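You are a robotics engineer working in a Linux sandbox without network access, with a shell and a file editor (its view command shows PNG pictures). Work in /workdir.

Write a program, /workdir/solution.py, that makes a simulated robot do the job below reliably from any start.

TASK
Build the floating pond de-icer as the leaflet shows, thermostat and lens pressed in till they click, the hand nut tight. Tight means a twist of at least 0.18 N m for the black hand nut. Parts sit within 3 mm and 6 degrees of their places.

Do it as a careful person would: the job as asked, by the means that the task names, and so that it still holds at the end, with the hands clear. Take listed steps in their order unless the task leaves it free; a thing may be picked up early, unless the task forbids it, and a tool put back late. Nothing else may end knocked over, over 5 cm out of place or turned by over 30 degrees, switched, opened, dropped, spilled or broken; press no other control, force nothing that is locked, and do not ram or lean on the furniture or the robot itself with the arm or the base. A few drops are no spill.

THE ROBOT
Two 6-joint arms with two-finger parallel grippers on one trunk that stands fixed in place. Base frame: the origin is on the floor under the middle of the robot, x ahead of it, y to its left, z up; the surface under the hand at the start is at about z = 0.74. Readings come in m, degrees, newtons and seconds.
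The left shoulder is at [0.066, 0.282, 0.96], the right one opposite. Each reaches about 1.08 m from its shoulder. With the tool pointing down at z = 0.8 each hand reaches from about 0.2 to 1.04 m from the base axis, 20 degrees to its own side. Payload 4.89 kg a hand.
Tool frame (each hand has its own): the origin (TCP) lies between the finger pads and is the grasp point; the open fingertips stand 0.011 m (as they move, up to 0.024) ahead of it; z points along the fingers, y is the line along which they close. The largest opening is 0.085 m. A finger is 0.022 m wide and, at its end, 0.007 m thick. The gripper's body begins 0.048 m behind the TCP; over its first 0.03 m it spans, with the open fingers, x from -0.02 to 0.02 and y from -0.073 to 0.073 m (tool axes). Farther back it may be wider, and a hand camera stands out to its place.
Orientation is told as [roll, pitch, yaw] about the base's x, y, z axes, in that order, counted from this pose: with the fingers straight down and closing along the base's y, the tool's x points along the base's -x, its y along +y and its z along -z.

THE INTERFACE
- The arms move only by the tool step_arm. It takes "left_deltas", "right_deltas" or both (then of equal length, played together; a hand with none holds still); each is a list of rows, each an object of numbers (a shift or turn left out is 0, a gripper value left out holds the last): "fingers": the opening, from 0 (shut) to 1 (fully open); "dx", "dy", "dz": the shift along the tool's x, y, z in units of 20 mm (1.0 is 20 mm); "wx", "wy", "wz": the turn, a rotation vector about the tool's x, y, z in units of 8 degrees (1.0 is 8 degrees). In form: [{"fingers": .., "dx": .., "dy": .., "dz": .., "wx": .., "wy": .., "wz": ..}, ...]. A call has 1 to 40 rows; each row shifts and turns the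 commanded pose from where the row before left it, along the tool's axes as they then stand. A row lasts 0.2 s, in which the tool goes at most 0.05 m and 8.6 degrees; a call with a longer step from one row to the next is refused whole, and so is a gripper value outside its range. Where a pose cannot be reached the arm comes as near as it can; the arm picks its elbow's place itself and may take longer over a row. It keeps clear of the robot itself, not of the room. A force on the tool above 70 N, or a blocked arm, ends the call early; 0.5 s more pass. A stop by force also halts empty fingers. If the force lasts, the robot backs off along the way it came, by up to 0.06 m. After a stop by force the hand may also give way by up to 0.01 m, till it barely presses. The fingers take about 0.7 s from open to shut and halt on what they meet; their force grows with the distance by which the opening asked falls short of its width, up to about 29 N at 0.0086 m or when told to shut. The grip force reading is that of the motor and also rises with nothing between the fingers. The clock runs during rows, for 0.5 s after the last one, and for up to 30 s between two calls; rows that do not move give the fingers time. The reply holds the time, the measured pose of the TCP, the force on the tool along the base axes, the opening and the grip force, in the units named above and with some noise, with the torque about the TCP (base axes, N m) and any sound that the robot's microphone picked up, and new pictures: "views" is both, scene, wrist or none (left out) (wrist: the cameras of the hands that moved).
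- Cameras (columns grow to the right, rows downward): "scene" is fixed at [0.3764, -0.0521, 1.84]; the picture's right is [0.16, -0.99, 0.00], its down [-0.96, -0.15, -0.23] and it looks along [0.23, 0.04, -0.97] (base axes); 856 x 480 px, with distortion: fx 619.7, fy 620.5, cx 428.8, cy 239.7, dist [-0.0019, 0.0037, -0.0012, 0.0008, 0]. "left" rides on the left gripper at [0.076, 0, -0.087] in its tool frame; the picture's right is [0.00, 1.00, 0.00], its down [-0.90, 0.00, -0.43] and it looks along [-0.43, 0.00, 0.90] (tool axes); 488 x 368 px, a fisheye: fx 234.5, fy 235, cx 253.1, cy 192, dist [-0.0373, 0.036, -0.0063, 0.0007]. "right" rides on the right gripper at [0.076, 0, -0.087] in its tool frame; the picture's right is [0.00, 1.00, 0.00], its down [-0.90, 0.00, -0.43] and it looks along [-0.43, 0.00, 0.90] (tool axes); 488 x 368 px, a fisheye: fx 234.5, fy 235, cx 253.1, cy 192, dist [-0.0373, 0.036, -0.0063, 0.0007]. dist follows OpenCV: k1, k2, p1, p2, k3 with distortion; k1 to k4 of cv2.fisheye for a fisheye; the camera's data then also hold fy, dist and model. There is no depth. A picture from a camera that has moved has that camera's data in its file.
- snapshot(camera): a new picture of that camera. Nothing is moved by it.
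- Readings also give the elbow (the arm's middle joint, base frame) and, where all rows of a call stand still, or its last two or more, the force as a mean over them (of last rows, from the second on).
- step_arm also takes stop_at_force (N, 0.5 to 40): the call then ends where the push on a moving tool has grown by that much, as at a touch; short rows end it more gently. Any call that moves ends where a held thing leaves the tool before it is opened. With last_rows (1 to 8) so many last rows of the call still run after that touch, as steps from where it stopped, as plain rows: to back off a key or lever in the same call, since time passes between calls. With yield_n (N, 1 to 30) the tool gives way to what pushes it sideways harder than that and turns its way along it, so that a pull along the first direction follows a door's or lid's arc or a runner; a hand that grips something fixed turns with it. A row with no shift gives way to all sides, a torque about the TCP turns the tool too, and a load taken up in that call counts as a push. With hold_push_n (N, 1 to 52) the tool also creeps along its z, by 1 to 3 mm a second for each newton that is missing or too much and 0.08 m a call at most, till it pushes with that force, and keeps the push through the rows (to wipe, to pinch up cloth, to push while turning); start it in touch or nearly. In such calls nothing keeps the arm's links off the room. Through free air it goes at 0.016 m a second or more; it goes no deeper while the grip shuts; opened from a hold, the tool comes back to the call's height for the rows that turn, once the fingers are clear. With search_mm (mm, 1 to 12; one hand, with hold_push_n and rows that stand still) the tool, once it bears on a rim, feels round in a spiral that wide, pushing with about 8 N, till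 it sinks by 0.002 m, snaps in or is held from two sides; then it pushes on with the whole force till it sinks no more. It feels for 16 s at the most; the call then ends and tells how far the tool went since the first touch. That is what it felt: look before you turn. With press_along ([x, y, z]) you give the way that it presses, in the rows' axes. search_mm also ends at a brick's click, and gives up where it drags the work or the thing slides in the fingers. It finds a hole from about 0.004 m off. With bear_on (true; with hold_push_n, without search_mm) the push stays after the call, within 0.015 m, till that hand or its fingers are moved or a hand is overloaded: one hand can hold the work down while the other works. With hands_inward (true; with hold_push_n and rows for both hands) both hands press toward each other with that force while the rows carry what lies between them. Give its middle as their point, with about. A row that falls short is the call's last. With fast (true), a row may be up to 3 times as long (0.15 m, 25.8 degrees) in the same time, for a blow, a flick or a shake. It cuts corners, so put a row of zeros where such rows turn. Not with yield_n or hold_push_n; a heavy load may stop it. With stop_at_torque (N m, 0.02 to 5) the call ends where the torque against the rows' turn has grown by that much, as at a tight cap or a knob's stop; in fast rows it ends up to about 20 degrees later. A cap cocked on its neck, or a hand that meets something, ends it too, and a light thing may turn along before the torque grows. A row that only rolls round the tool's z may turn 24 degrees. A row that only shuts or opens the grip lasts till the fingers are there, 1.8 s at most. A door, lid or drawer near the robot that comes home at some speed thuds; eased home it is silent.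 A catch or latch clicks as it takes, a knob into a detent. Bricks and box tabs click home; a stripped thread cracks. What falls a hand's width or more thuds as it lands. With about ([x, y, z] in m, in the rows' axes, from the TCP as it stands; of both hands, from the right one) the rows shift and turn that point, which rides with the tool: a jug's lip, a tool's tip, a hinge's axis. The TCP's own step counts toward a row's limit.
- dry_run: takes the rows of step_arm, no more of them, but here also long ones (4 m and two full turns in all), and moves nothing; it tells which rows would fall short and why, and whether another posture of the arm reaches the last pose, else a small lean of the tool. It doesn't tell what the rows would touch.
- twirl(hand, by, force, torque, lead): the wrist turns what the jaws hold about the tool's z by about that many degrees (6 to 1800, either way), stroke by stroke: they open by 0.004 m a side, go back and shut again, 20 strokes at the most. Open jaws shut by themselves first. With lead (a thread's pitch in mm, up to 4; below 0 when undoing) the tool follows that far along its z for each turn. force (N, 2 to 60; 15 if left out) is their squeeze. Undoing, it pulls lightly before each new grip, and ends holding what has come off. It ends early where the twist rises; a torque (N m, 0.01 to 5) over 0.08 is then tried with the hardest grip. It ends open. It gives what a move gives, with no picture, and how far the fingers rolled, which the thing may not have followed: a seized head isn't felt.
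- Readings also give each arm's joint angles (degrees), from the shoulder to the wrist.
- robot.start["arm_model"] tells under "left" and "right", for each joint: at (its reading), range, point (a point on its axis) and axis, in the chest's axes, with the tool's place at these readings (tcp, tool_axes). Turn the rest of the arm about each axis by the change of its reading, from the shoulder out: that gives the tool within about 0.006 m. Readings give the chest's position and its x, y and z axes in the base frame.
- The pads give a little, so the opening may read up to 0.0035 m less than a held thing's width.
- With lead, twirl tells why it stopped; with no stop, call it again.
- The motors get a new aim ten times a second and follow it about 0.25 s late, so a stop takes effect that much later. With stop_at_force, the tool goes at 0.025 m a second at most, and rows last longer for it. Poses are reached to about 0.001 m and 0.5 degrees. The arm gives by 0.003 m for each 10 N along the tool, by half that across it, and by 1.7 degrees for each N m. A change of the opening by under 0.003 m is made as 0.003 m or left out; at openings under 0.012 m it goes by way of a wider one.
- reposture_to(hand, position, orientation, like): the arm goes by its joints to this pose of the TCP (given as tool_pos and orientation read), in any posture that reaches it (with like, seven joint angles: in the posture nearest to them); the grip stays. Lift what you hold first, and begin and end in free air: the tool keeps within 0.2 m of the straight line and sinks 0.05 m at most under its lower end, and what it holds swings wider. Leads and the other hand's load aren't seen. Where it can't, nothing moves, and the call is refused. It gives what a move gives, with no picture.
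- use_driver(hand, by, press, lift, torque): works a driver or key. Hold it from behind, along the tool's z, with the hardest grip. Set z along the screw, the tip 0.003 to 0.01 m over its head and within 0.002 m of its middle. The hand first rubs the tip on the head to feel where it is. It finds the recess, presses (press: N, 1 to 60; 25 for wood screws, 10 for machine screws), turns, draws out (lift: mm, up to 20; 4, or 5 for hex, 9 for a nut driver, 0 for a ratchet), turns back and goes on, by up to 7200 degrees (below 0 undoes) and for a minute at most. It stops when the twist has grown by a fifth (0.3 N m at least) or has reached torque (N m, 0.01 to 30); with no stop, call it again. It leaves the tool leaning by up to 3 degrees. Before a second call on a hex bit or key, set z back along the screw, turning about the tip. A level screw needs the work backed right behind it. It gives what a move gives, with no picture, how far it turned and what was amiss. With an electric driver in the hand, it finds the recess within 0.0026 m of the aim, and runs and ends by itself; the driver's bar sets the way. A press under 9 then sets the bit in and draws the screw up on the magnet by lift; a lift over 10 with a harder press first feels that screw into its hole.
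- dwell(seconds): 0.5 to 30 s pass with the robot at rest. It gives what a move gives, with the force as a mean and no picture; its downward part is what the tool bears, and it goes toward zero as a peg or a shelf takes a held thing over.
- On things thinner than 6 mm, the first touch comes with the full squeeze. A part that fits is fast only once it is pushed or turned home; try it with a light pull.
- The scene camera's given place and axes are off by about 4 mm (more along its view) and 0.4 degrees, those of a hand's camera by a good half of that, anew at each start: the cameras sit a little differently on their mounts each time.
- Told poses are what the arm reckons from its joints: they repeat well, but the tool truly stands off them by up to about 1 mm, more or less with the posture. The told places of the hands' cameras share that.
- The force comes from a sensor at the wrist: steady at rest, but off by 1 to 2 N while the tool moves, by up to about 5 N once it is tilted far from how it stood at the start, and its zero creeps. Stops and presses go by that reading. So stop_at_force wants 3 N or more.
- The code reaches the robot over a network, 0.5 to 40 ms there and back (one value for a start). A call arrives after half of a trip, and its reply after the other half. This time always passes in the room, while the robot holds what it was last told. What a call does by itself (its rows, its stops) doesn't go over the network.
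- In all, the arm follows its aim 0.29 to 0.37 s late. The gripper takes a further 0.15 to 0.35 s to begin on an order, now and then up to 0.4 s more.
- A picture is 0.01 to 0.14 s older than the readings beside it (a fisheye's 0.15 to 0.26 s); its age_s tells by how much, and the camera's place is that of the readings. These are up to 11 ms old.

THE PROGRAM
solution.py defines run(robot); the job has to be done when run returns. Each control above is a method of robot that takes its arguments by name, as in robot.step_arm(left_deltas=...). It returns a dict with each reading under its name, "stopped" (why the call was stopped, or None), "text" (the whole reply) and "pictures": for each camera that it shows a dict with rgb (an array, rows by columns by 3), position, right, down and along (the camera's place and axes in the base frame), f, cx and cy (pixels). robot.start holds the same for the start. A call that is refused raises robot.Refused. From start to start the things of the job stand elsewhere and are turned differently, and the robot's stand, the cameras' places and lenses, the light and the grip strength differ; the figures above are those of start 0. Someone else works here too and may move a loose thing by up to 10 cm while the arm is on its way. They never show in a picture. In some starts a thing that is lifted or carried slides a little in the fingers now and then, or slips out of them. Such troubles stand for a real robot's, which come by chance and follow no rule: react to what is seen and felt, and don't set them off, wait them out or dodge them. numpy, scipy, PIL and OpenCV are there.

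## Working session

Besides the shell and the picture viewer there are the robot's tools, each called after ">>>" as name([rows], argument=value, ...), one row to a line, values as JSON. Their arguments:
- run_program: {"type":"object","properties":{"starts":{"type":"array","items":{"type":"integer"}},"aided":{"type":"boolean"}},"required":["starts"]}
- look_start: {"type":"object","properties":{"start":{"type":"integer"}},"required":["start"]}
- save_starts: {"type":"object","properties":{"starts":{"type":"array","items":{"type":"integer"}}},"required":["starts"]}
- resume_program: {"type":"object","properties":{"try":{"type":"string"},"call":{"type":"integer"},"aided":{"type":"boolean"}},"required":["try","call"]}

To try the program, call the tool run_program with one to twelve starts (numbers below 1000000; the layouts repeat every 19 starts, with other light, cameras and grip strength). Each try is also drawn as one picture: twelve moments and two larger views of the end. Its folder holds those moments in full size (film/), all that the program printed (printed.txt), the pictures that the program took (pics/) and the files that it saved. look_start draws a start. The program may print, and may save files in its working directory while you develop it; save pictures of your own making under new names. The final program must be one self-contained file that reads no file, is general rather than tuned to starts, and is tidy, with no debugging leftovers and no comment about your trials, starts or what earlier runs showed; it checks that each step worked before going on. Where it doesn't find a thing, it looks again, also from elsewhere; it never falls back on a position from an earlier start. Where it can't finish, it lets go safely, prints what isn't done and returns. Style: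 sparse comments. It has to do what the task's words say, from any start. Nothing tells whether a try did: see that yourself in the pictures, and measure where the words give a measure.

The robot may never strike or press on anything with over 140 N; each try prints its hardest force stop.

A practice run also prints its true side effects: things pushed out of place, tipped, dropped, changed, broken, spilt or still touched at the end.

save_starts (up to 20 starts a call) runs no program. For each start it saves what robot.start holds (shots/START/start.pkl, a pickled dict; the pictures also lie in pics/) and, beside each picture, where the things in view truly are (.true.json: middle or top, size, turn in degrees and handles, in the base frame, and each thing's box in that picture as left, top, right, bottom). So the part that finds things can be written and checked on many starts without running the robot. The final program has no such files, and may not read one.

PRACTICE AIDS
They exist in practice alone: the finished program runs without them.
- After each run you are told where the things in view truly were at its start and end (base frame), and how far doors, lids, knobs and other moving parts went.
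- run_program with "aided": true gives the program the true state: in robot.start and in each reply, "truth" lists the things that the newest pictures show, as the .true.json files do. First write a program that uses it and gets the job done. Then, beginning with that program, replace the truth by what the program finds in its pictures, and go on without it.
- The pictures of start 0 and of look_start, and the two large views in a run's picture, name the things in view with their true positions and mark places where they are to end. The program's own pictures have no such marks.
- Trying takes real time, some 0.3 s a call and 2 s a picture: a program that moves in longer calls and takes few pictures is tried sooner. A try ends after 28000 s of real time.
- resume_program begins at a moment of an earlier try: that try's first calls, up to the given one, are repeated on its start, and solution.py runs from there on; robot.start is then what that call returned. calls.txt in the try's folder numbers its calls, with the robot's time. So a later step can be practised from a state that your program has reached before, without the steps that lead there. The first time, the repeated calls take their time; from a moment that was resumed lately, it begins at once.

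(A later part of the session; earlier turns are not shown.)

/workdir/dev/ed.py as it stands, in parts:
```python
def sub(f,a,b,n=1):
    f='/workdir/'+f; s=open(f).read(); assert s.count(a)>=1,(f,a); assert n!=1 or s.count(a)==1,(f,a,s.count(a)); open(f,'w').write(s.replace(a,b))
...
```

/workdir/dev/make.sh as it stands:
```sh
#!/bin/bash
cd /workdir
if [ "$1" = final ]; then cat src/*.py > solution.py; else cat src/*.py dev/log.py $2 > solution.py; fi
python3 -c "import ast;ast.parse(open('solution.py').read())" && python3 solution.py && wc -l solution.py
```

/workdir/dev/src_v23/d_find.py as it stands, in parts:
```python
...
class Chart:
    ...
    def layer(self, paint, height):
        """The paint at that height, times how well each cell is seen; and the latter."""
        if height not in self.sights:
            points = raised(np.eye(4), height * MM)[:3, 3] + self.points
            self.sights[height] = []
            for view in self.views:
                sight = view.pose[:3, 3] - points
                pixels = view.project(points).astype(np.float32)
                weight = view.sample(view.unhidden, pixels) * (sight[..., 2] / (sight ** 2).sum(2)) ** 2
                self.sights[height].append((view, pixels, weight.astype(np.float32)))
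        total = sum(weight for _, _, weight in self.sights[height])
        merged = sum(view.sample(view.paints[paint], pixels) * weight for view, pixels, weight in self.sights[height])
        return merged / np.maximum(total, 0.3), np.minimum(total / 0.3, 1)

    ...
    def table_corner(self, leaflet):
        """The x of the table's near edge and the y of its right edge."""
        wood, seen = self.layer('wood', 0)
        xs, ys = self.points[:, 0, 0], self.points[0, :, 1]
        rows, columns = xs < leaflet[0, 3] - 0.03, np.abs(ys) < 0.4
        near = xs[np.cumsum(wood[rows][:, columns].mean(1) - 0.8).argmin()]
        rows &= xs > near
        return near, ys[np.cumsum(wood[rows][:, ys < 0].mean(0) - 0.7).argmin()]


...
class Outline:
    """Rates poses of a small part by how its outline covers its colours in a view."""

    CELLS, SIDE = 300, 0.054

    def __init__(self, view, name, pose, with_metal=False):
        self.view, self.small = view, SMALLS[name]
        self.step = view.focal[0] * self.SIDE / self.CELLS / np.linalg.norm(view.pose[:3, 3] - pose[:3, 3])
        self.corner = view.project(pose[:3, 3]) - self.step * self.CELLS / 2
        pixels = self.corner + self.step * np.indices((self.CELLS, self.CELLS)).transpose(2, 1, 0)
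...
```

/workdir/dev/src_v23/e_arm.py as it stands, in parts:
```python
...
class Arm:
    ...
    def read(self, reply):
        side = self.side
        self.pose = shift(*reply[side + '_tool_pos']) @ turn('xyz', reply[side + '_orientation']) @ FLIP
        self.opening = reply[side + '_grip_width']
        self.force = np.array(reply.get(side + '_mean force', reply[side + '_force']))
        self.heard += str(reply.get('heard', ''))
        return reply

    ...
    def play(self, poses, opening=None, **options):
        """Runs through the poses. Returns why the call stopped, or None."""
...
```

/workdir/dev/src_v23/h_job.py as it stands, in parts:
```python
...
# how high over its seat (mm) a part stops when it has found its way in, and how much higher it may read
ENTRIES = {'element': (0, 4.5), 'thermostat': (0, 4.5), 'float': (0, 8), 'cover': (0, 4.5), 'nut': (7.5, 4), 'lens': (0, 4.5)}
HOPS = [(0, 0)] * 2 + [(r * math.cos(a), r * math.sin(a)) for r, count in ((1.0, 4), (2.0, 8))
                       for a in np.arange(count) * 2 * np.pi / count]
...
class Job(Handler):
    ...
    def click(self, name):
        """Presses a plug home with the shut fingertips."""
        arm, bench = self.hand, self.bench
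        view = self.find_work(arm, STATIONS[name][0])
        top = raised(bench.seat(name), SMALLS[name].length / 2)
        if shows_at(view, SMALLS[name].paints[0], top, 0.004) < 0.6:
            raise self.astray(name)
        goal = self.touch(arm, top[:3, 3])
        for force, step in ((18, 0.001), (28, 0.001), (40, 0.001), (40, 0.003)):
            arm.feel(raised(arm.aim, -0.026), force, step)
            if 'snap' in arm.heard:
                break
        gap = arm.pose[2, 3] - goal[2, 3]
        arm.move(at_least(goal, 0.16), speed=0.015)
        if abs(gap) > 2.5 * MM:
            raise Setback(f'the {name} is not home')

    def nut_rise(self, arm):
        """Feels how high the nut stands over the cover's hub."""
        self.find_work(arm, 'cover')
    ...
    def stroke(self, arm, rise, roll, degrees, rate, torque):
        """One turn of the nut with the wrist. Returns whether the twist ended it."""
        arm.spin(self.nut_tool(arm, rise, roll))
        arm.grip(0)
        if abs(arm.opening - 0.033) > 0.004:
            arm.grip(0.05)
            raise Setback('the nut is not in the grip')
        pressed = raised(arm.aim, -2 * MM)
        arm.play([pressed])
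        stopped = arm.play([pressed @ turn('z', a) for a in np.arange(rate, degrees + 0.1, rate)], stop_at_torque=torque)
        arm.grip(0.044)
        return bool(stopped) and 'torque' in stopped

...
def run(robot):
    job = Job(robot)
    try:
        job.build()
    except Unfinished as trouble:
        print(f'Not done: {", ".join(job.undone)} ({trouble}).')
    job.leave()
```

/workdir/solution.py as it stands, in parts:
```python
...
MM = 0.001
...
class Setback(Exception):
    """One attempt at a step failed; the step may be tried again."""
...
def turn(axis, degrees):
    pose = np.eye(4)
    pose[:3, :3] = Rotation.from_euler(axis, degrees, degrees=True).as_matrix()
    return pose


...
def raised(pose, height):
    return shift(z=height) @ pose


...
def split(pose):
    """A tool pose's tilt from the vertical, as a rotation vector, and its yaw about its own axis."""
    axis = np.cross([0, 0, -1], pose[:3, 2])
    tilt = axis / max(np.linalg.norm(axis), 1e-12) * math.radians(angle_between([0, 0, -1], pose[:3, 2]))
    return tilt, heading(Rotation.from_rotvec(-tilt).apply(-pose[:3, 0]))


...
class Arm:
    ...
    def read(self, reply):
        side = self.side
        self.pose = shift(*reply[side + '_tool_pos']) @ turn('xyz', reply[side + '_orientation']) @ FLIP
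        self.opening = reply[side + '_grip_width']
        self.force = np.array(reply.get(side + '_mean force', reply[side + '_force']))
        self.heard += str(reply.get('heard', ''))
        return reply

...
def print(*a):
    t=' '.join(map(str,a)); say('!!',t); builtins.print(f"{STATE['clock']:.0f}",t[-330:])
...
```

```bash
cd /workdir && for s in 53 71 72 73 74 75 76 77 78 79 80 81; do echo == $s; awk '/centre_float/{f=1} /mount .* cover/{f=0} f' runs/023_start$s/trace.txt | grep -E "fit (float|element)|!!" | cut -c1-170; done; sed -n 1,40p runs/023_start74/trace.txt | cut -c1-220
```

```text
== 53
  355.4   v50 fit element (482.4,59.6,10.0) yaw -0.5 tilt 0.0 m 0.64 moved 0.6  | true (482,60,44) yaw 0 tilt 0
  355.4   v50 fit float (482.2,60.2,31.0) yaw -0.5 tilt 0.0 m 0.81 moved 0.6  | true (481,60,50) yaw -94 tilt 0
== 71
  344.8   v50 fit element (520.4,99.3,10.0) yaw -0.8 tilt 0.0 m 0.54 moved 0.6  | true (520,99,44) yaw 0 tilt 0
  344.8   v50 fit float (521.0,100.9,31.0) yaw -0.8 tilt 0.0 m 0.80 moved 1.8  | true (520,100,50) yaw -64 tilt 0
== 72
  409.9   v57 fit element (461.3,58.8,10.0) yaw 1.4 tilt 0.0 m 0.68 moved 0.5  | true (460,60,44) yaw 2 tilt 0
  409.9   v57 fit float (461.7,59.3,31.0) yaw 1.4 tilt 0.0 m 0.82 moved 0.6  | true (460,60,50) yaw -104 tilt 0
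== 73
  350.2   v50 fit element (620.4,0.6,10.0) yaw 0.2 tilt 0.0 m 0.61 moved 0.4  | true (621,0,44) yaw 1 tilt 0
  350.2   v50 fit float (620.4,1.7,31.0) yaw 0.2 tilt 0.0 m 0.87 moved 1.2  | true (621,1,50) yaw 23 tilt 0
== 74
  375.0   v57 fit element (472.0,39.5,10.0) yaw -1.1 tilt 0.0 m 0.64 moved 1.4  | true (472,39,44) yaw -1 tilt 0
  375.0   v57 fit float (471.6,40.7,31.0) yaw -1.1 tilt 0.0 m 0.84 moved 1.3  | true (472,40,50) yaw -173 tilt 0
== 75
  328.6   v47 fit element (422.8,-0.8,10.0) yaw -2.5 tilt 0.0 m 0.52 moved 0.6  | true (422,0,44) yaw -2 tilt 0
  328.6   v47 fit float (423.4,-0.3,31.0) yaw -2.5 tilt 0.0 m 0.76 moved 0.8  | true (422,0,50) yaw 40 tilt 0
== 76
  360.0   v50 fit element (561.2,-18.7,10.0) yaw -0.6 tilt 0.0 m 0.69 moved 0.6  | true (561,-18,44) yaw 0 tilt 0
  360.0   v50 fit float (561.4,-17.3,31.0) yaw -0.6 tilt 0.0 m 0.86 moved 1.4  | true (561,-17,50) yaw -83 tilt 0
== 77
  529.8   v74 fit element (559.0,79.3,10.0) yaw -1.5 tilt 0.0 m 0.52 moved 0.1  | true (558,79,44) yaw -1 tilt 0
  529.8   v74 fit float (560.0,79.9,31.0) yaw -1.5 tilt 0.0 m 0.82 moved 1.2  | true (559,80,50) yaw 15 tilt 0
== 78
  325.3   v46 fit element (561.8,-0.7,10.0) yaw -0.1 tilt 0.0 m 0.60 moved 0.6  | true (561,0,44) yaw 0 tilt 0
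  325.3   v46 fit float (561.6,0.5,31.0) yaw -0.1 tilt 0.0 m 0.83 moved 1.2  | true (561,1,50) yaw 23 tilt 0
== 79
  382.0   v55 fit element (561.6,-1.0,10.0) yaw -1.9 tilt 0.0 m 0.65 moved 0.2  | true (563,0,44) yaw -2 tilt 0
  382.0   v55 fit float (562.8,-1.0,31.0) yaw -1.9 tilt 0.0 m 0.83 moved 1.2  | true (564,-1,50) yaw 101 tilt 0
== 80
  348.0   v51 fit element (500.9,119.5,10.0) yaw -6.2 tilt 0.0 m 0.60 moved 0.5  | true (501,120,44) yaw -5 tilt 0
  348.0   v51 fit float (501.2,119.9,31.0) yaw -6.2 tilt 0.0 m 0.80 moved 0.5  | true (501,120,50) yaw 7 tilt 0
== 81
  348.9   v53 fit element (541.1,-2.3,10.0) yaw 0.3 tilt 0.0 m 0.44 moved 0.9  | true (541,-1,44) yaw -1 tilt 0
  348.9   v53 fit float (540.6,-1.5,31.0) yaw 0.3 tilt 0.0 m 0.74 moved 0.9  | true (541,-1,50) yaw 98 tilt 0
    0.0 survey #0 
   10.9    [ 0.336 -0.606] (936.0,48.0,0.0) yaw 2.0 tilt 0.0 {'float': [0.78, 0.399], 'guard': [0.813, 0.096], 'cover': [0.903, -0.267], 'element': [0.705, -0.111], 'nut': [0.831, -0.165], 'thermostat': [0.75, -0.228], '
   10.9 set_out #8
   10.9 glance #8 guard
   21.2   v4 fit guard (812.6,99.3,0.0) yaw 71.4 tilt 0.0 m 0.57 moved 1.4  | true (814,98,50) yaw 72 tilt 0
   21.2 calibrate #11 left (812.6,99.3,0.0) yaw 71.4 tilt 0.0
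   37.2   v5 fit guard (812.8,99.5,0.0) yaw 70.9 tilt 0.0 m 0.58 moved 0.3  | true (814,98,50) yaw 72 tilt 0
   37.2   corr [-2.94 -0.64  2.25 -0.22  0.37 -0.11] (813.8,97.9,0.0) yaw 72.2 tilt 0.0
   37.2 relocate #19 left guard
   37.2 pick #19 left guard 
   41.5   v9 fit guard (813.8,98.0,0.0) yaw 71.9 tilt 0.0 m 0.68 moved 0.1  | true (814,98,50) yaw 72 tilt 0
   45.7   v10 fit guard (814.0,97.8,0.0) yaw 72.3 tilt 0.0 m 0.61 moved 0.3  | true (814,98,50) yaw 72 tilt 0
   50.2   picked (814.0,97.9,108.2) yaw -17.9 tilt 0.4 w 0.0099
   50.2 put #27 left (520.0,0.0,0.0) yaw 0.0 tilt 0.0
   62.6    >> #30 left {'stop_at_force': 3.5} r20 ok [] z 88.0 F [-0.4, -0.4, 0.7] Tz 0.02 w 0.0099
   66.0 settle_in #32
   66.0 glance #32 guard
   71.3   v11 fit guard (520.5,1.0,0.0) yaw -0.5 tilt 0.0 m 0.74 moved 1.1  | true (520,1,50) yaw -1 tilt 0
   71.3 calibrate #34 right (520.5,1.0,0.0) yaw -0.5 tilt 0.0
   94.0   v12 fit guard (519.5,-2.2,0.0) yaw 2.5 tilt 0.0 m 0.13 moved 3.4  | true (472,37,50) yaw -2 tilt 0
   94.0 !! Trying again: the views of the guard disagree.
   94.0 recover #43
   94.0 settle_in #43
   94.0 glance #43 guard
  106.2   v17 fit guard (472.0,37.1,0.0) yaw -1.6 tilt 0.0 m 0.67 moved 0.5  | true (472,37,50) yaw -2 tilt 0
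  106.2 calibrate #48 right (472.0,37.1,0.0) yaw -1.6 tilt 0.0
  128.5   v18 fit guard (471.9,33.9,-0.0) yaw -3.2 tilt 0.0 m 0.58 moved 3.2  | true (472,37,50) yaw -2 tilt 0
  128.5   corr [ 2.94 -2.74 -1.38 -0.51  0.07 -0.11] (470.6,37.1,-0.0) yaw -2.8 tilt 0.0
  128.5 mount #57 element
  128.5 find_work #57 right guard
  131.3   v22 fit guard (470.7,37.3,0.0) yaw -1.6 tilt 0.0 m 0.66 moved 0.2  | true (472,37,50) yaw -2 tilt 0
  131.3 glance #59 element
  136.3   v23 fit element (704.5,-109.0,0.0) yaw 38.1 tilt 0.0 m 0.84 moved 1.1  | true (706,-109,34) yaw 38 tilt 0
  136.3 pick #61 right element 
  140.8   v24 fit element (704.4,-109.4,0.0) yaw 38.2 tilt 0.0 m 0.85 moved 0.4  | true (706,-109,34) yaw 38 tilt 0
  144.9   v25 fit element (704.0,-109.4,0.0) yaw 38.1 tilt 0.0 m 0.78 moved 0.3  | true (706,-109,34) yaw 38 tilt 0
  149.8   picked (729.5,-88.7,87.4) yaw 38.2 tilt 0.1 w 0.018
  149.8 bring #69 right
  153.0   v26 hold element [-0.1, -0.3, -0.0, -0.0, 0.0, -0.6] (634.1,-65.4,35.1) yaw -1.2 tilt 0.2  | true (636,-65,69) yaw -1 tilt 0
  153.0 line_up #71 right guard
```

```bash
cd /workdir && dev/make.sh final && python3 - <<'E'
import ast,re,collections
src=open('solution.py').read(); t=ast.parse(src)
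defs=set()
for n in ast.walk(t):
    if isinstance(n,(ast.FunctionDef,ast.ClassDef)): defs.add(n.name)
    if isinstance(n,ast.Name) and isinstance(n.ctx,ast.Store): defs.add(n.id)
    if isinstance(n,ast.Attribute) and isinstance(n.ctx,ast.Store): defs.add(n.attr)
    if isinstance(n,ast.arg): defs.add(n.arg)
loads=collections.Counter()
for n in ast.walk(t):
    if isinstance(n,ast.Name) and isinstance(n.ctx,ast.Load): loads[n.id]+=1
    if isinstance(n,ast.Attribute) and isinstance(n.ctx,ast.Load): loads[n.attr]+=1
print('never loaded',[d for d in defs if not loads[d]])
attrs={n.attr for n in ast.walk(t) if isinstance(n,ast.Attribute) and isinstance(n.ctx,ast.Store)}
la={n.attr for n in ast.walk(t) if isinstance(n,ast.Attribute) and isinstance(n.ctx,ast.Load)}
print('attrs never read',attrs-la)
for f in ast.walk(t):
    if isinstance(f,ast.FunctionDef):
        st={n.id for n in ast.walk(f) if isinstance(n,ast.Name) and isinstance(n.ctx,ast.Store)}|{a.arg for a in f.args.args}
        ld={n.id for n in ast.walk(f) if isinstance(n,ast.Name) and isinstance(n.ctx,ast.Load)}
        u=st-ld-{'_','self'}
        if u: print(f.name,u)
for i,l in enumerate(src.split('\n'),1):
    if len(l)>120: print(i,len(l),l[:80])
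E
grep -n "#" solution.py | grep -v -- "-----"
```

```text
1728 solution.py
never loaded ['_', 'run']
attrs never read {'force'}
table_corner {'seen'}
1332 126 ENTRIES = {'element': (0, 4.5), 'thermostat': (0, 4.5), 'float': (0, 8), 'cover'
1681 121         stopped = arm.play([pressed @ turn('z', a) for a in np.arange(rate, degr
288:# the room that a thing takes, however it is turned
544:# paint, height and region (mm), and the share of the region that should have this paint
560:# paint, its sign and places (mm) that tell how a part is turned
746:JOINT = 0.075  # the room that a joint of the wrist needs round its centre
762:    spare: float  # how much farther the arm could stretch
764:    joints: np.ndarray  # the centres of the wrist's joints
924:# where each part belongs, in the guard's frame
1005:    hold: np.ndarray  # the part's pose in the tool's frame
1013:# x on the part, y beside the tool, fingertip height, width, opening (mm)
1059:SAG = 0.025  # how far a part may slide down in the fingers
1168:            pitches = (90, 180 * on_top) if name == 'lens' else (90, 0, 180)  # from above, a lens's ends look alike
1234:        hold[1, 3] = grasp.hold[1, 3]  # the fingers centre what they close on
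1326:# the part that a part is aimed at, and the heights over its seat (mm) at which the aim is checked
1331:# how high over its seat (mm) a part stops when it has found its way in, and how much higher it may read
```

```bash
cd /workdir && cat dev/ed.py && python3 - <<'E'
exec(open('dev/ed.py').read())
import re
def rep(f,a,b):
    s=open(f).read(); assert s.count(a)==1,(f,a,s.count(a)); open(f,'w').write(s.replace(a,b))
rep('src/e_arm.py',"        self.force = np.array(reply.get(side + '_mean force', reply[side + '_force']))\n","")
rep('src/d_find.py',"wood, seen = self.layer('wood', 0)","wood, _ = self.layer('wood', 0)")
rep('src/d_find.py',"points = raised(np.eye(4), height * MM)[:3, 3] + self.points","points = self.points + (0, 0, height * MM)")
rep('src/d_find.py','"""Rates poses of a small part by how its outline covers its colours in a view."""','"""Rates poses of a plug by how its outline covers its colours in a view."""')
rep('src/h_job.py',"""ENTRIES = {'element': (0, 4.5), 'thermostat': (0, 4.5), 'float': (0, 8), 'cover': (0, 4.5), 'nut': (7.5, 4), 'lens': (0, 4.5)}
""","""ENTRIES = {
    'element': (0, 4.5), 'thermostat': (0, 4.5), 'float': (0, 8),
    'cover': (0, 4.5), 'nut': (7.5, 4), 'lens': (0, 4.5),
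}
""")
rep('src/h_job.py',"""        stopped = arm.play([pressed @ turn('z', a) for a in np.arange(rate, degrees + 0.1, rate)], stop_at_torque=torque)
""","""        angles = np.arange(rate, degrees + 0.1, rate)
        stopped = arm.play([pressed @ turn('z', a) for a in angles], stop_at_torque=torque)
""")
rep('src/h_job.py',"""    except Unfinished as trouble:
        print(f'Not done""","""    except Exception as trouble:
        print(f'Not done""")
E
grep -n "\.force" src/*.py dev/log.py; dev/make.sh final; cp -r src dev/src_v24; tail -12 solution.py
```

```text
def sub(f,a,b,n=1):
    f='/workdir/'+f; s=open(f).read(); assert s.count(a)>=1,(f,a); assert n!=1 or s.count(a)==1,(f,a,s.count(a)); open(f,'w').write(s.replace(a,b))
def between(f,a,b,new):
    f='/workdir/'+f; s=open(f).read(); i=s.index(a); j=s.index(b,i) if b else len(s); open(f,'w').write(s[:i]+new+s[j:])
1731 solution.py
            self.run_down(arm, rise)
        if not self.tighten(arm) or self.nut_rise(arm) > 2 * MM:
            raise Setback('the nut is not tight on the cover')


def run(robot):
    job = Job(robot)
    try:
        job.build()
    except Exception as trouble:
        print(f'Not done: {", ".join(job.undone)} ({trouble}).')
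    job.leave()
```

>>> run_program(starts=[100,101,102,103,104,105,106,107,108,109,110,111])

```text
start 100: the program ran to its end; ended at 747 s after 339 calls; force stops 0; side effects: none; picture: runs/024_start100/film.png
truly, at the start (base frame, m): slotted heater guard middle [0.781, -0.042, 0.79], turned -101.0 degrees; heating element middle [0.558, -0.194, 0.774], turned -1.0 degrees; ring float middle [0.688, 0.184, 0.759], turned 10.0 degrees; teal cover middle [0.752, -0.243, 0.748], turned 126.0 degrees; red thermostat middle [0.668, -0.412, 0.748], turned 59.0 degrees; black hand nut middle [0.512, -0.319, 0.749], turned -114.0 degrees; amber lens middle [0.765, 0.351, 0.748], turned 66.0 degrees
truly, at the end (base frame, m): slotted heater guard middle [0.562, 0.0, 0.79], turned -95.0 degrees; heating element middle [0.563, 0.0, 0.784], turned -96.0 degrees; ring float middle [0.563, 0.001, 0.79], turned 4.0 degrees; teal cover middle [0.563, 0.0, 0.817], turned -96.0 degrees; black hand nut middle [0.562, 0.0, 0.835], turned -133.0 degrees; amber lens middle [0.528, 0.004, 0.825], turned -151.0 degrees

start 101: the program ran to its end; ended at 804 s after 371 calls; force stops 0; side effects: none; picture: runs/024_start101/film.png
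truly, at the start (base frame, m): slotted heater guard middle [0.828, 0.095, 0.79], turned -92.0 degrees; heating element middle [0.667, -0.071, 0.774], turned -115.0 degrees; ring float middle [0.766, 0.297, 0.759], turned -81.0 degrees; teal cover middle [0.838, -0.097, 0.748], turned -110.0 degrees; red thermostat middle [0.617, 0.077, 0.748], turned -88.0 degrees; black hand nut middle [0.761, -0.213, 0.749], turned 15.0 degrees; amber lens middle [0.708, 0.138, 0.748], turned -14.0 degrees
truly, at the end (base frame, m): slotted heater guard middle [0.497, -0.019, 0.79], turned -94.0 degrees; heating element middle [0.497, -0.019, 0.784], turned -95.0 degrees; ring float middle [0.497, -0.018, 0.79], turned -80.0 degrees; teal cover middle [0.497, -0.019, 0.817], turned -96.0 degrees; black hand nut middle [0.497, -0.019, 0.835], turned 7.0 degrees; amber lens middle [0.462, -0.015, 0.825], turned -131.0 degrees

start 102: the program ran to its end; ended at 788 s after 358 calls; force stops 0; side effects: none; picture: runs/024_start102/film.png
truly, at the start (base frame, m): slotted heater guard middle [0.75, 0.069, 0.79], turned -85.0 degrees; heating element middle [0.557, -0.027, 0.774], turned 12.0 degrees; ring float middle [0.597, 0.314, 0.759], turned -119.0 degrees; teal cover middle [0.773, -0.104, 0.748], turned -166.0 degrees; red thermostat middle [0.707, -0.206, 0.748], turned -11.0 degrees; black hand nut middle [0.599, -0.178, 0.749], turned 118.0 degrees; amber lens middle [0.758, 0.287, 0.748], turned -152.0 degrees
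truly, at the end (base frame, m): slotted heater guard middle [0.463, 0.14, 0.79], turned -91.0 degrees; heating element middle [0.464, 0.14, 0.784], turned -90.0 degrees; ring float middle [0.463, 0.141, 0.79], turned -135.0 degrees; teal cover middle [0.464, 0.14, 0.817], turned -89.0 degrees; black hand nut middle [0.463, 0.14, 0.835], turned 100.0 degrees; amber lens middle [0.429, 0.139, 0.825], turned 119.0 degrees

start 103: the program ran to its end; ended at 895 s after 417 calls; force stops 0; side effects: none; picture: runs/024_start103/film.png
truly, at the start (base frame, m): slotted heater guard middle [0.687, -0.082, 0.79], turned -170.0 degrees; heating element middle [0.725, -0.265, 0.774], turned -78.0 degrees; ring float middle [0.754, 0.115, 0.759], turned -178.0 degrees; teal cover middle [0.87, -0.3, 0.748], turned -105.0 degrees; red thermostat middle [0.576, -0.284, 0.748], turned 25.0 degrees; black hand nut middle [0.856, -0.443, 0.749], turned 70.0 degrees; amber lens middle [0.703, 0.263, 0.748], turned 29.0 degrees
truly, at the end (base frame, m): slotted heater guard middle [0.564, -0.001, 0.79], turned -92.0 degrees; heating element middle [0.564, -0.001, 0.784], turned -92.0 degrees; ring float middle [0.564, -0.001, 0.79], turned -163.0 degrees; teal cover middle [0.564, -0.001, 0.817], turned -92.0 degrees; black hand nut middle [0.564, -0.001, 0.835], turned 51.0 degrees; amber lens middle [0.529, 0.001, 0.825], turned 93.0 degrees
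Trying again: the element has slid in the fingers.
Trying again: the float has moved.
Trying again: the lens has slipped out of the fingers.

start 104: the program ran to its end; ended at 742 s after 338 calls; force stops 0; side effects: none; picture: runs/024_start104/film.png
truly, at the start (base frame, m): slotted heater guard middle [0.82, 0.088, 0.79], turned -97.0 degrees; heating element middle [0.758, -0.097, 0.774], turned -8.0 degrees; ring float middle [0.758, 0.308, 0.759], turned -94.0 degrees; teal cover middle [0.916, -0.123, 0.748], turned -102.0 degrees; red thermostat middle [0.794, -0.286, 0.748], turned 76.0 degrees; black hand nut middle [0.9, -0.292, 0.749], turned -157.0 degrees; amber lens middle [0.897, 0.328, 0.748], turned 105.0 degrees
truly, at the end (base frame, m): slotted heater guard middle [0.62, 0.033, 0.79], turned -90.0 degrees; heating element middle [0.62, 0.033, 0.784], turned -91.0 degrees; ring float middle [0.62, 0.033, 0.79], turned -94.0 degrees; teal cover middle [0.62, 0.033, 0.817], turned -90.0 degrees; black hand nut middle [0.62, 0.033, 0.835], turned -173.0 degrees; amber lens middle [0.585, 0.033, 0.825], turned -31.0 degrees
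Trying again: the views of the guard disagree.

start 105: the program ran to its end; ended at 795 s after 357 calls; force stops 0; side effects: none; picture: runs/024_start105/film.png
truly, at the start (base frame, m): slotted heater guard middle [0.593, 0.016, 0.79], turned 91.0 degrees; heating element middle [0.545, -0.173, 0.774], turned -86.0 degrees; ring float middle [0.529, 0.214, 0.759], turned -83.0 degrees; teal cover middle [0.717, -0.246, 0.748], turned -97.0 degrees; red thermostat middle [0.754, -0.016, 0.748], turned -180.0 degrees; black hand nut middle [0.661, -0.367, 0.749], turned -106.0 degrees; amber lens middle [0.811, 0.21, 0.748], turned 137.0 degrees
truly, at the end (base frame, m): slotted heater guard middle [0.562, -0.001, 0.79], turned -90.0 degrees; heating element middle [0.562, -0.001, 0.784], turned -90.0 degrees; ring float middle [0.561, -0.001, 0.79], turned -82.0 degrees; teal cover middle [0.562, -0.001, 0.817], turned -90.0 degrees; black hand nut middle [0.562, -0.001, 0.835], turned -127.0 degrees; amber lens middle [0.527, -0.001, 0.825], turned -144.0 degrees

start 106: the program ran to its end; ended at 789 s after 363 calls; force stops 0; side effects: none; picture: runs/024_start106/film.png
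truly, at the start (base frame, m): slotted heater guard middle [0.739, -0.078, 0.79], turned -91.0 degrees; heating element middle [0.599, -0.239, 0.774], turned 164.0 degrees; ring float middle [0.728, 0.136, 0.759], turned -114.0 degrees; teal cover middle [0.808, -0.241, 0.748], turned 75.0 degrees; red thermostat middle [0.673, -0.47, 0.748], turned -164.0 degrees; black hand nut middle [0.705, -0.422, 0.749], turned -20.0 degrees; amber lens middle [0.872, 0.269, 0.748], turned 84.0 degrees
truly, at the end (base frame, m): slotted heater guard middle [0.54, 0.002, 0.79], turned -91.0 degrees; heating element middle [0.541, 0.002, 0.784], turned -91.0 degrees; ring float middle [0.54, 0.002, 0.79], turned -114.0 degrees; teal cover middle [0.541, 0.002, 0.817], turned -92.0 degrees; black hand nut middle [0.54, 0.002, 0.835], turned -37.0 degrees; amber lens middle [0.506, 0.003, 0.825], turned -150.0 degrees

start 107: the program ran to its end; ended at 773 s after 347 calls; force stops 0; side effects: none; picture: runs/024_start107/film.png
truly, at the start (base frame, m): slotted heater guard middle [0.711, -0.009, 0.79], turned 156.0 degrees; heating element middle [0.661, -0.264, 0.774], turned -88.0 degrees; ring float middle [0.707, 0.225, 0.759], turned 71.0 degrees; teal cover middle [0.844, -0.41, 0.748], turned -86.0 degrees; red thermostat middle [0.671, -0.424, 0.748], turned 7.0 degrees; black hand nut middle [0.615, -0.453, 0.749], turned -148.0 degrees; amber lens middle [0.836, -0.003, 0.748], turned -160.0 degrees
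truly, at the end (base frame, m): slotted heater guard middle [0.558, 0.003, 0.79], turned -90.0 degrees; heating element middle [0.558, 0.003, 0.784], turned -90.0 degrees; ring float middle [0.559, 0.003, 0.79], turned 71.0 degrees; teal cover middle [0.557, 0.003, 0.817], turned -93.0 degrees; red thermostat middle [0.527, 0.003, 0.769], turned -158.0 degrees; black hand nut middle [0.558, 0.003, 0.835], turned -128.0 degrees; amber lens middle [0.522, 0.005, 0.825], turned 151.0 degrees

start 108: the program ran to its end; ended at 802 s after 364 calls; force stops 0; side effects: none; picture: runs/024_start108/film.png
truly, at the start (base frame, m): slotted heater guard middle [0.795, 0.005, 0.79], turned -86.0 degrees; heating element middle [0.714, -0.177, 0.774], turned -134.0 degrees; ring float middle [0.706, 0.225, 0.759], turned -73.0 degrees; teal cover middle [0.608, -0.345, 0.748], turned -178.0 degrees; red thermostat middle [0.912, -0.12, 0.748], turned -94.0 degrees; black hand nut middle [0.852, -0.378, 0.749], turned -44.0 degrees; amber lens middle [1.001, 0.229, 0.748], turned -173.0 degrees
truly, at the end (base frame, m): slotted heater guard middle [0.562, -0.001, 0.79], turned -86.0 degrees; heating element middle [0.562, -0.001, 0.784], turned -87.0 degrees; ring float middle [0.563, 0.0, 0.79], turned -71.0 degrees; teal cover middle [0.562, -0.001, 0.817], turned -87.0 degrees; black hand nut middle [0.562, -0.001, 0.835], turned -36.0 degrees; amber lens middle [0.527, -0.003, 0.825], turned -130.0 degrees
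Trying again: the element has moved.

start 109: the program ran to its end; ended at 767 s after 359 calls; force stops 0; side effects: none; picture: runs/024_start109/film.png
truly, at the start (base frame, m): slotted heater guard middle [0.772, 0.106, 0.79], turned -85.0 degrees; heating element middle [0.64, -0.063, 0.774], turned -153.0 degrees; ring float middle [0.763, 0.334, 0.759], turned -140.0 degrees; teal cover middle [0.802, -0.084, 0.748], turned -85.0 degrees; red thermostat middle [0.899, 0.112, 0.748], turned -25.0 degrees; black hand nut middle [0.735, -0.215, 0.749], turned -15.0 degrees; amber lens middle [0.853, 0.548, 0.748], turned -151.0 degrees
truly, at the end (base frame, m): slotted heater guard middle [0.52, 0.101, 0.79], turned -89.0 degrees; heating element middle [0.52, 0.102, 0.784], turned -89.0 degrees; ring float middle [0.519, 0.101, 0.79], turned -155.0 degrees; teal cover middle [0.52, 0.102, 0.817], turned -92.0 degrees; black hand nut middle [0.52, 0.101, 0.835], turned -39.0 degrees; amber lens middle [0.485, 0.103, 0.825], turned -149.0 degrees

start 110: the program ran to its end; ended at 876 s after 415 calls; force stops 0; side effects: none; picture: runs/024_start110/film.png
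truly, at the start (base frame, m): slotted heater guard middle [0.677, -0.061, 0.79], turned -82.0 degrees; heating element middle [0.506, -0.138, 0.774], turned -69.0 degrees; ring float middle [0.685, 0.156, 0.759], turned 175.0 degrees; teal cover middle [0.668, -0.31, 0.748], turned -128.0 degrees; red thermostat middle [0.792, 0.011, 0.748], turned 139.0 degrees; black hand nut middle [0.839, -0.327, 0.749], turned 172.0 degrees; amber lens middle [0.869, 0.2, 0.748], turned 14.0 degrees
truly, at the end (base frame, m): slotted heater guard middle [0.46, 0.061, 0.79], turned -95.0 degrees; heating element middle [0.46, 0.061, 0.784], turned -95.0 degrees; ring float middle [0.46, 0.06, 0.79], turned 171.0 degrees; teal cover middle [0.461, 0.062, 0.817], turned -95.0 degrees; black hand nut middle [0.46, 0.061, 0.835], turned 138.0 degrees; amber lens middle [0.426, 0.065, 0.825], turned -151.0 degrees
Trying again: the cover has slipped out of the fingers.
Trying again: the cover has slipped out of the fingers.
Trying again: the lens has slipped out of the fingers.

start 111: the program ran to its end; ended at 768 s after 358 calls; force stops 0; side effects: none; picture: runs/024_start111/film.png
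truly, at the start (base frame, m): slotted heater guard middle [0.623, -0.041, 0.79], turned -135.0 degrees; heating element middle [0.433, -0.027, 0.774], turned -95.0 degrees; ring float middle [0.508, 0.216, 0.759], turned -68.0 degrees; teal cover middle [0.745, -0.346, 0.748], turned 41.0 degrees; red thermostat middle [0.604, -0.192, 0.748], turned 25.0 degrees; black hand nut middle [0.528, -0.382, 0.749], turned 76.0 degrees; amber lens middle [0.75, 0.324, 0.748], turned 176.0 degrees; leaflet middle [0.899, 0.0, 0.873], turned -90.0 degrees
truly, at the end (base frame, m): slotted heater guard middle [0.621, 0.002, 0.79], turned -85.0 degrees; heating element middle [0.622, 0.002, 0.784], turned -86.0 degrees; ring float middle [0.62, 0.003, 0.79], turned -63.0 degrees; teal cover middle [0.621, 0.003, 0.817], turned -89.0 degrees; black hand nut middle [0.621, 0.002, 0.835], turned 55.0 degrees; amber lens middle [0.586, 0.002, 0.825], turned -152.0 degrees
```

```bash
cd /workdir; head -5 runs/024_start100/calls.txt | cut -c1-300; grep -c . runs/024_start100/calls.txt; grep -n -i -E "snap|torque|click|heard" runs/024_start100/calls.txt | grep -v snapshot | cut -c1-260 | head -20; ls runs/024_start100/pics | tail -5; ls runs/024_start100/film
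```

```text
1 1.7 s step_arm
2 4.4 s step_arm
3 4.4 s snapshot
4 4.5 s snapshot
5 7.6 s step_arm
339
369_left.png
372_left.json
372_left.png
378_left.json
378_left.png
00_0s.png
01_34s.png
02_67s.png
03_98s.png
04_131s.png
05_172s.png
06_236s.png
07_297s.png
08_378s.png
09_475s.png
10_628s.png
11_747s.png
```

View /workdir/runs/024_start110/film.png

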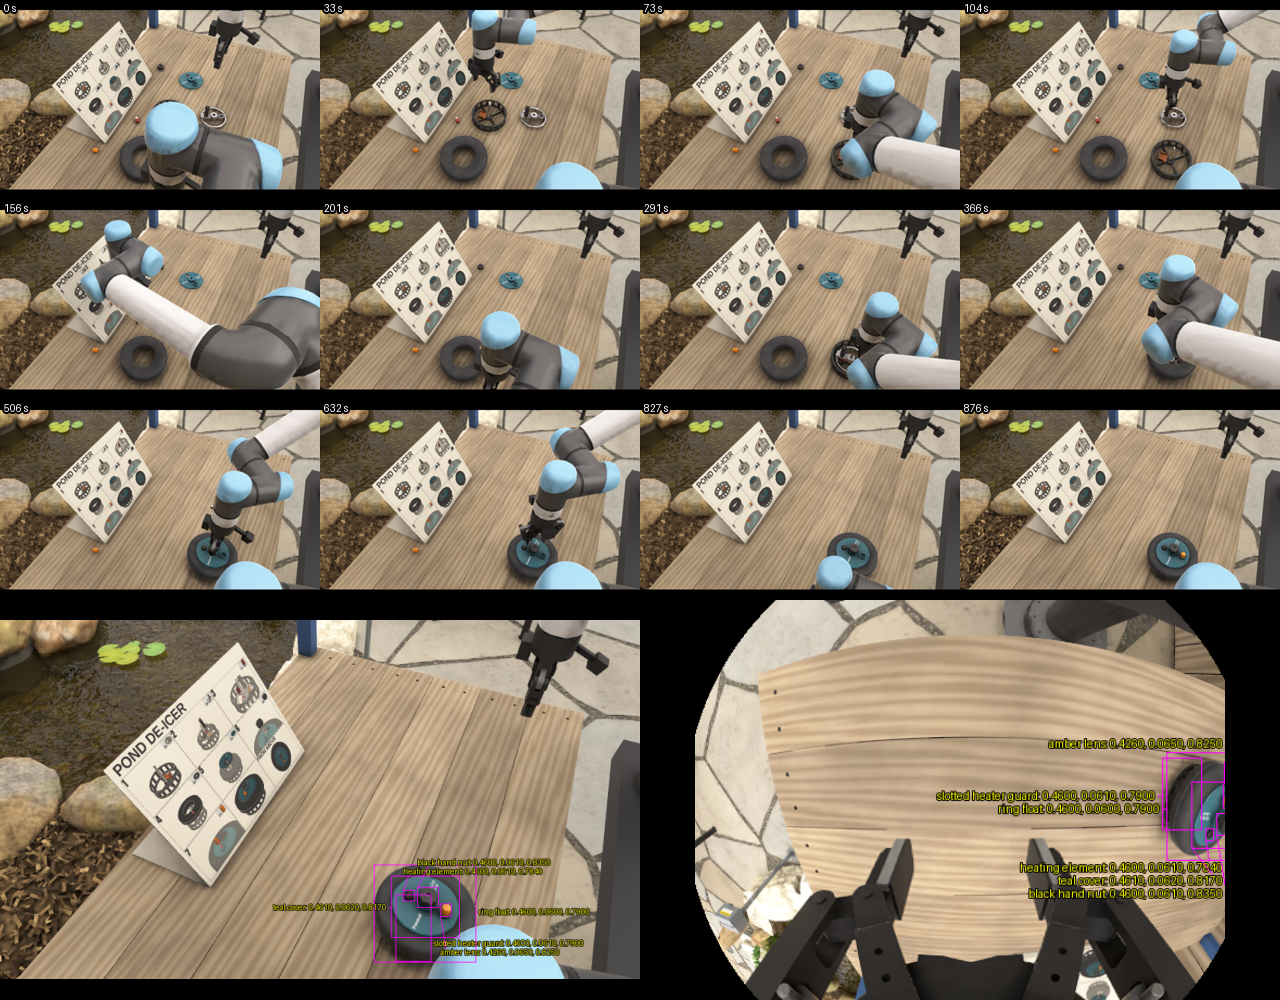

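```bash
cd /workdir && cat dev/slides.py | head -40; for d in runs/02[0-3]_*; do [ -f $d/trace.txt ] && echo "$(basename $d) snaps $(grep -c 'heard: snap' $d/trace.txt) clicks $(grep -c ' click #' $d/trace.txt) torque $(grep -c "stop_at_torque': 0.28} r" $d/trace.txt)"; done | awk '{print $3,$5,$7}' | sort | uniq -c
```

```text
import sys,glob,re,numpy as np
RISE=dict(element=34.3,float=19,cover=8.4,nut=0,thermostat=0,lens=0,guard=50)
for r in sys.argv[1:]:
  for d in sorted(glob.glob(f'/workdir/runs/{int(r):03d}_*')):
    tag=d.split('/')[-1].replace('_start',':').lstrip('0'); last=''; picks=0
    for l in open(d+'/trace.txt'):
        w=l.split()
        if len(w)>4 and w[1]=='pick': last=w[4]; picks+=1
        if len(w)>2 and w[1]=='picked': t0=float(w[0])
        m=re.search(r'v(\d+) hold (\w+) (?:\[.*\] )?\(([-\d.]+),([-\d.]+),([-\d.]+)\) yaw ([-\d.]+) tilt ([\d.]+).*true \(([-\d]+),([-\d]+),([-\d]+)\) yaw ([-\d]+) tilt (\d+)',l)
        if m:
            e=np.array([float(m[k]) for k in (8,9,10)])-[float(m[k]) for k in (3,4,5)]-[0,0,RISE[m[2]]]
            if abs(e[2])>1.8 or np.hypot(*e[:2])>3 or int(m[12])>1: print(tag,w[0],'v'+m[1],m[2],'SLID',np.round(e,1),'tilt',m[12],'dt %.0f'%(float(w[0])-t0))
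        if 'left the tool' in l and '>>' in l: print(tag,w[0],last,'SLIP dt %.1f'%(float(w[0])-t0),re.search(r' r\d+',l)[0],l[l.index('['):].strip()[:40])
    print(tag,'picks',picks)
      8 0 0 0
     12 2 2 1
      1 2 3 1
      2 2 4 1
      1 2 5 1
```

```bash
cd /workdir && for d in runs/01[5-9]_* runs/02[0-3]_*; do [ -f $d/trace.txt ] && awk -v d=$(basename $d) '/ (bring|line_up|put|pick|release|move_work|centre_float|lowered) /{ph=$2} /picked/{ph="picked"} />> .*left the tool/{z=$0; sub(/.* z /,"",z); sub(/ F.*/,"",z)} /!!.*(slipped|left the fingers|slid)/{s=$0; sub(/.*again: the /,"",s); print d, ph, s, z; z=""}' $d/trace.txt; done | awk '{print}' | sort -k2,3 | column -t | head -90
```

```text
bash: column: command not found
```

```bash
cd /workdir && for d in runs/01[5-9]_* runs/02[0-3]_*; do [ -f $d/trace.txt ] && awk -v d=$(basename $d) '/ (bring|line_up|put|pick|release|move_work|centre_float|lowered) /{ph=$2} /picked/{ph="picked"} />> .*left the tool/{z=$0; sub(/.* z /,"",z); sub(/ F.*/,"",z)} /!!.*(slipped|left the fingers|slid)/{split($0,a,"again: the "); split(a[2],b," "); print ph, b[1], b[3], z, d; z=""}' $d/trace.txt; done | sort; for d in runs/02[0-3]_*; do c=$(grep -c ' click #' $d/trace.txt); [ $c -gt 2 ] && echo $d $c; done
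```

```text
bring cover slipped 61.2 018_start60
bring cover slipped 61.5 023_start53
bring cover slipped 62.7 018_start61
bring element slipped 100.8 018_start68
bring element slipped 101.8 018_start60
bring element slipped 103.0 018_start60
bring element slipped 104.0 018_start62
bring element slipped 104.4 023_start77
bring float slid  017_start58
bring float slid  018_start53
bring float slid  023_start72
bring lens slipped 70.7 023_start73
bring lens slipped 71.4 023_start73
bring nut slid  017_start56
bring nut slipped 64.1 023_start77
bring nut slipped 66.9 018_start53
bring nut slipped 67.0 023_start53
bring thermostat slipped 71.5 023_start77
bring thermostat slipped 73.3 023_start77
line_up cover slipped 170.2 023_start73
line_up element slipped 126.5 018_start60
line_up element slipped 177.3 017_start52
line_up element slipped 210.0 023_start81
line_up float slid  018_start61
line_up lens slipped 190.7 023_start73
line_up nut slid  018_start60
line_up nut slid  022_start63
line_up nut slid  022_start63
line_up nut slid  022_start63
line_up nut slipped 160.0 018_start60
line_up nut slipped 169.3 023_start76
line_up nut slipped 174.9 023_start77
lowered element slid  017_start52
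pick cover slipped 50.2 017_start52
pick cover slipped 50.5 023_start53
pick nut slipped 50.4 018_start68
pick thermostat slipped 44.3 023_start74
put lens slipped 62.3 023_start53
put lens slipped 70.8 018_start61
put thermostat slipped 61.8 017_start52
put thermostat slipped 63.5 017_start53
put thermostat slipped 65.3 016_start52
runs/022_start57 4
runs/022_start63 3
runs/022_start64 5
runs/022_start67 4
```

```bash
cd /workdir && cp solution.py dev/final_v24.py && python3 - <<'E'
exec(open('dev/ed.py').read())
sub('src/h_job.py',"""            raise Setback(f'the {name} is not home')
""","""            raise Setback(f'the {name} is not home')
        if 'snap' not in arm.heard:
            print(f'The {name} is down and has had the full push, but no click was heard.')
""")
E
dev/make.sh
```

```text
1830 solution.py
```

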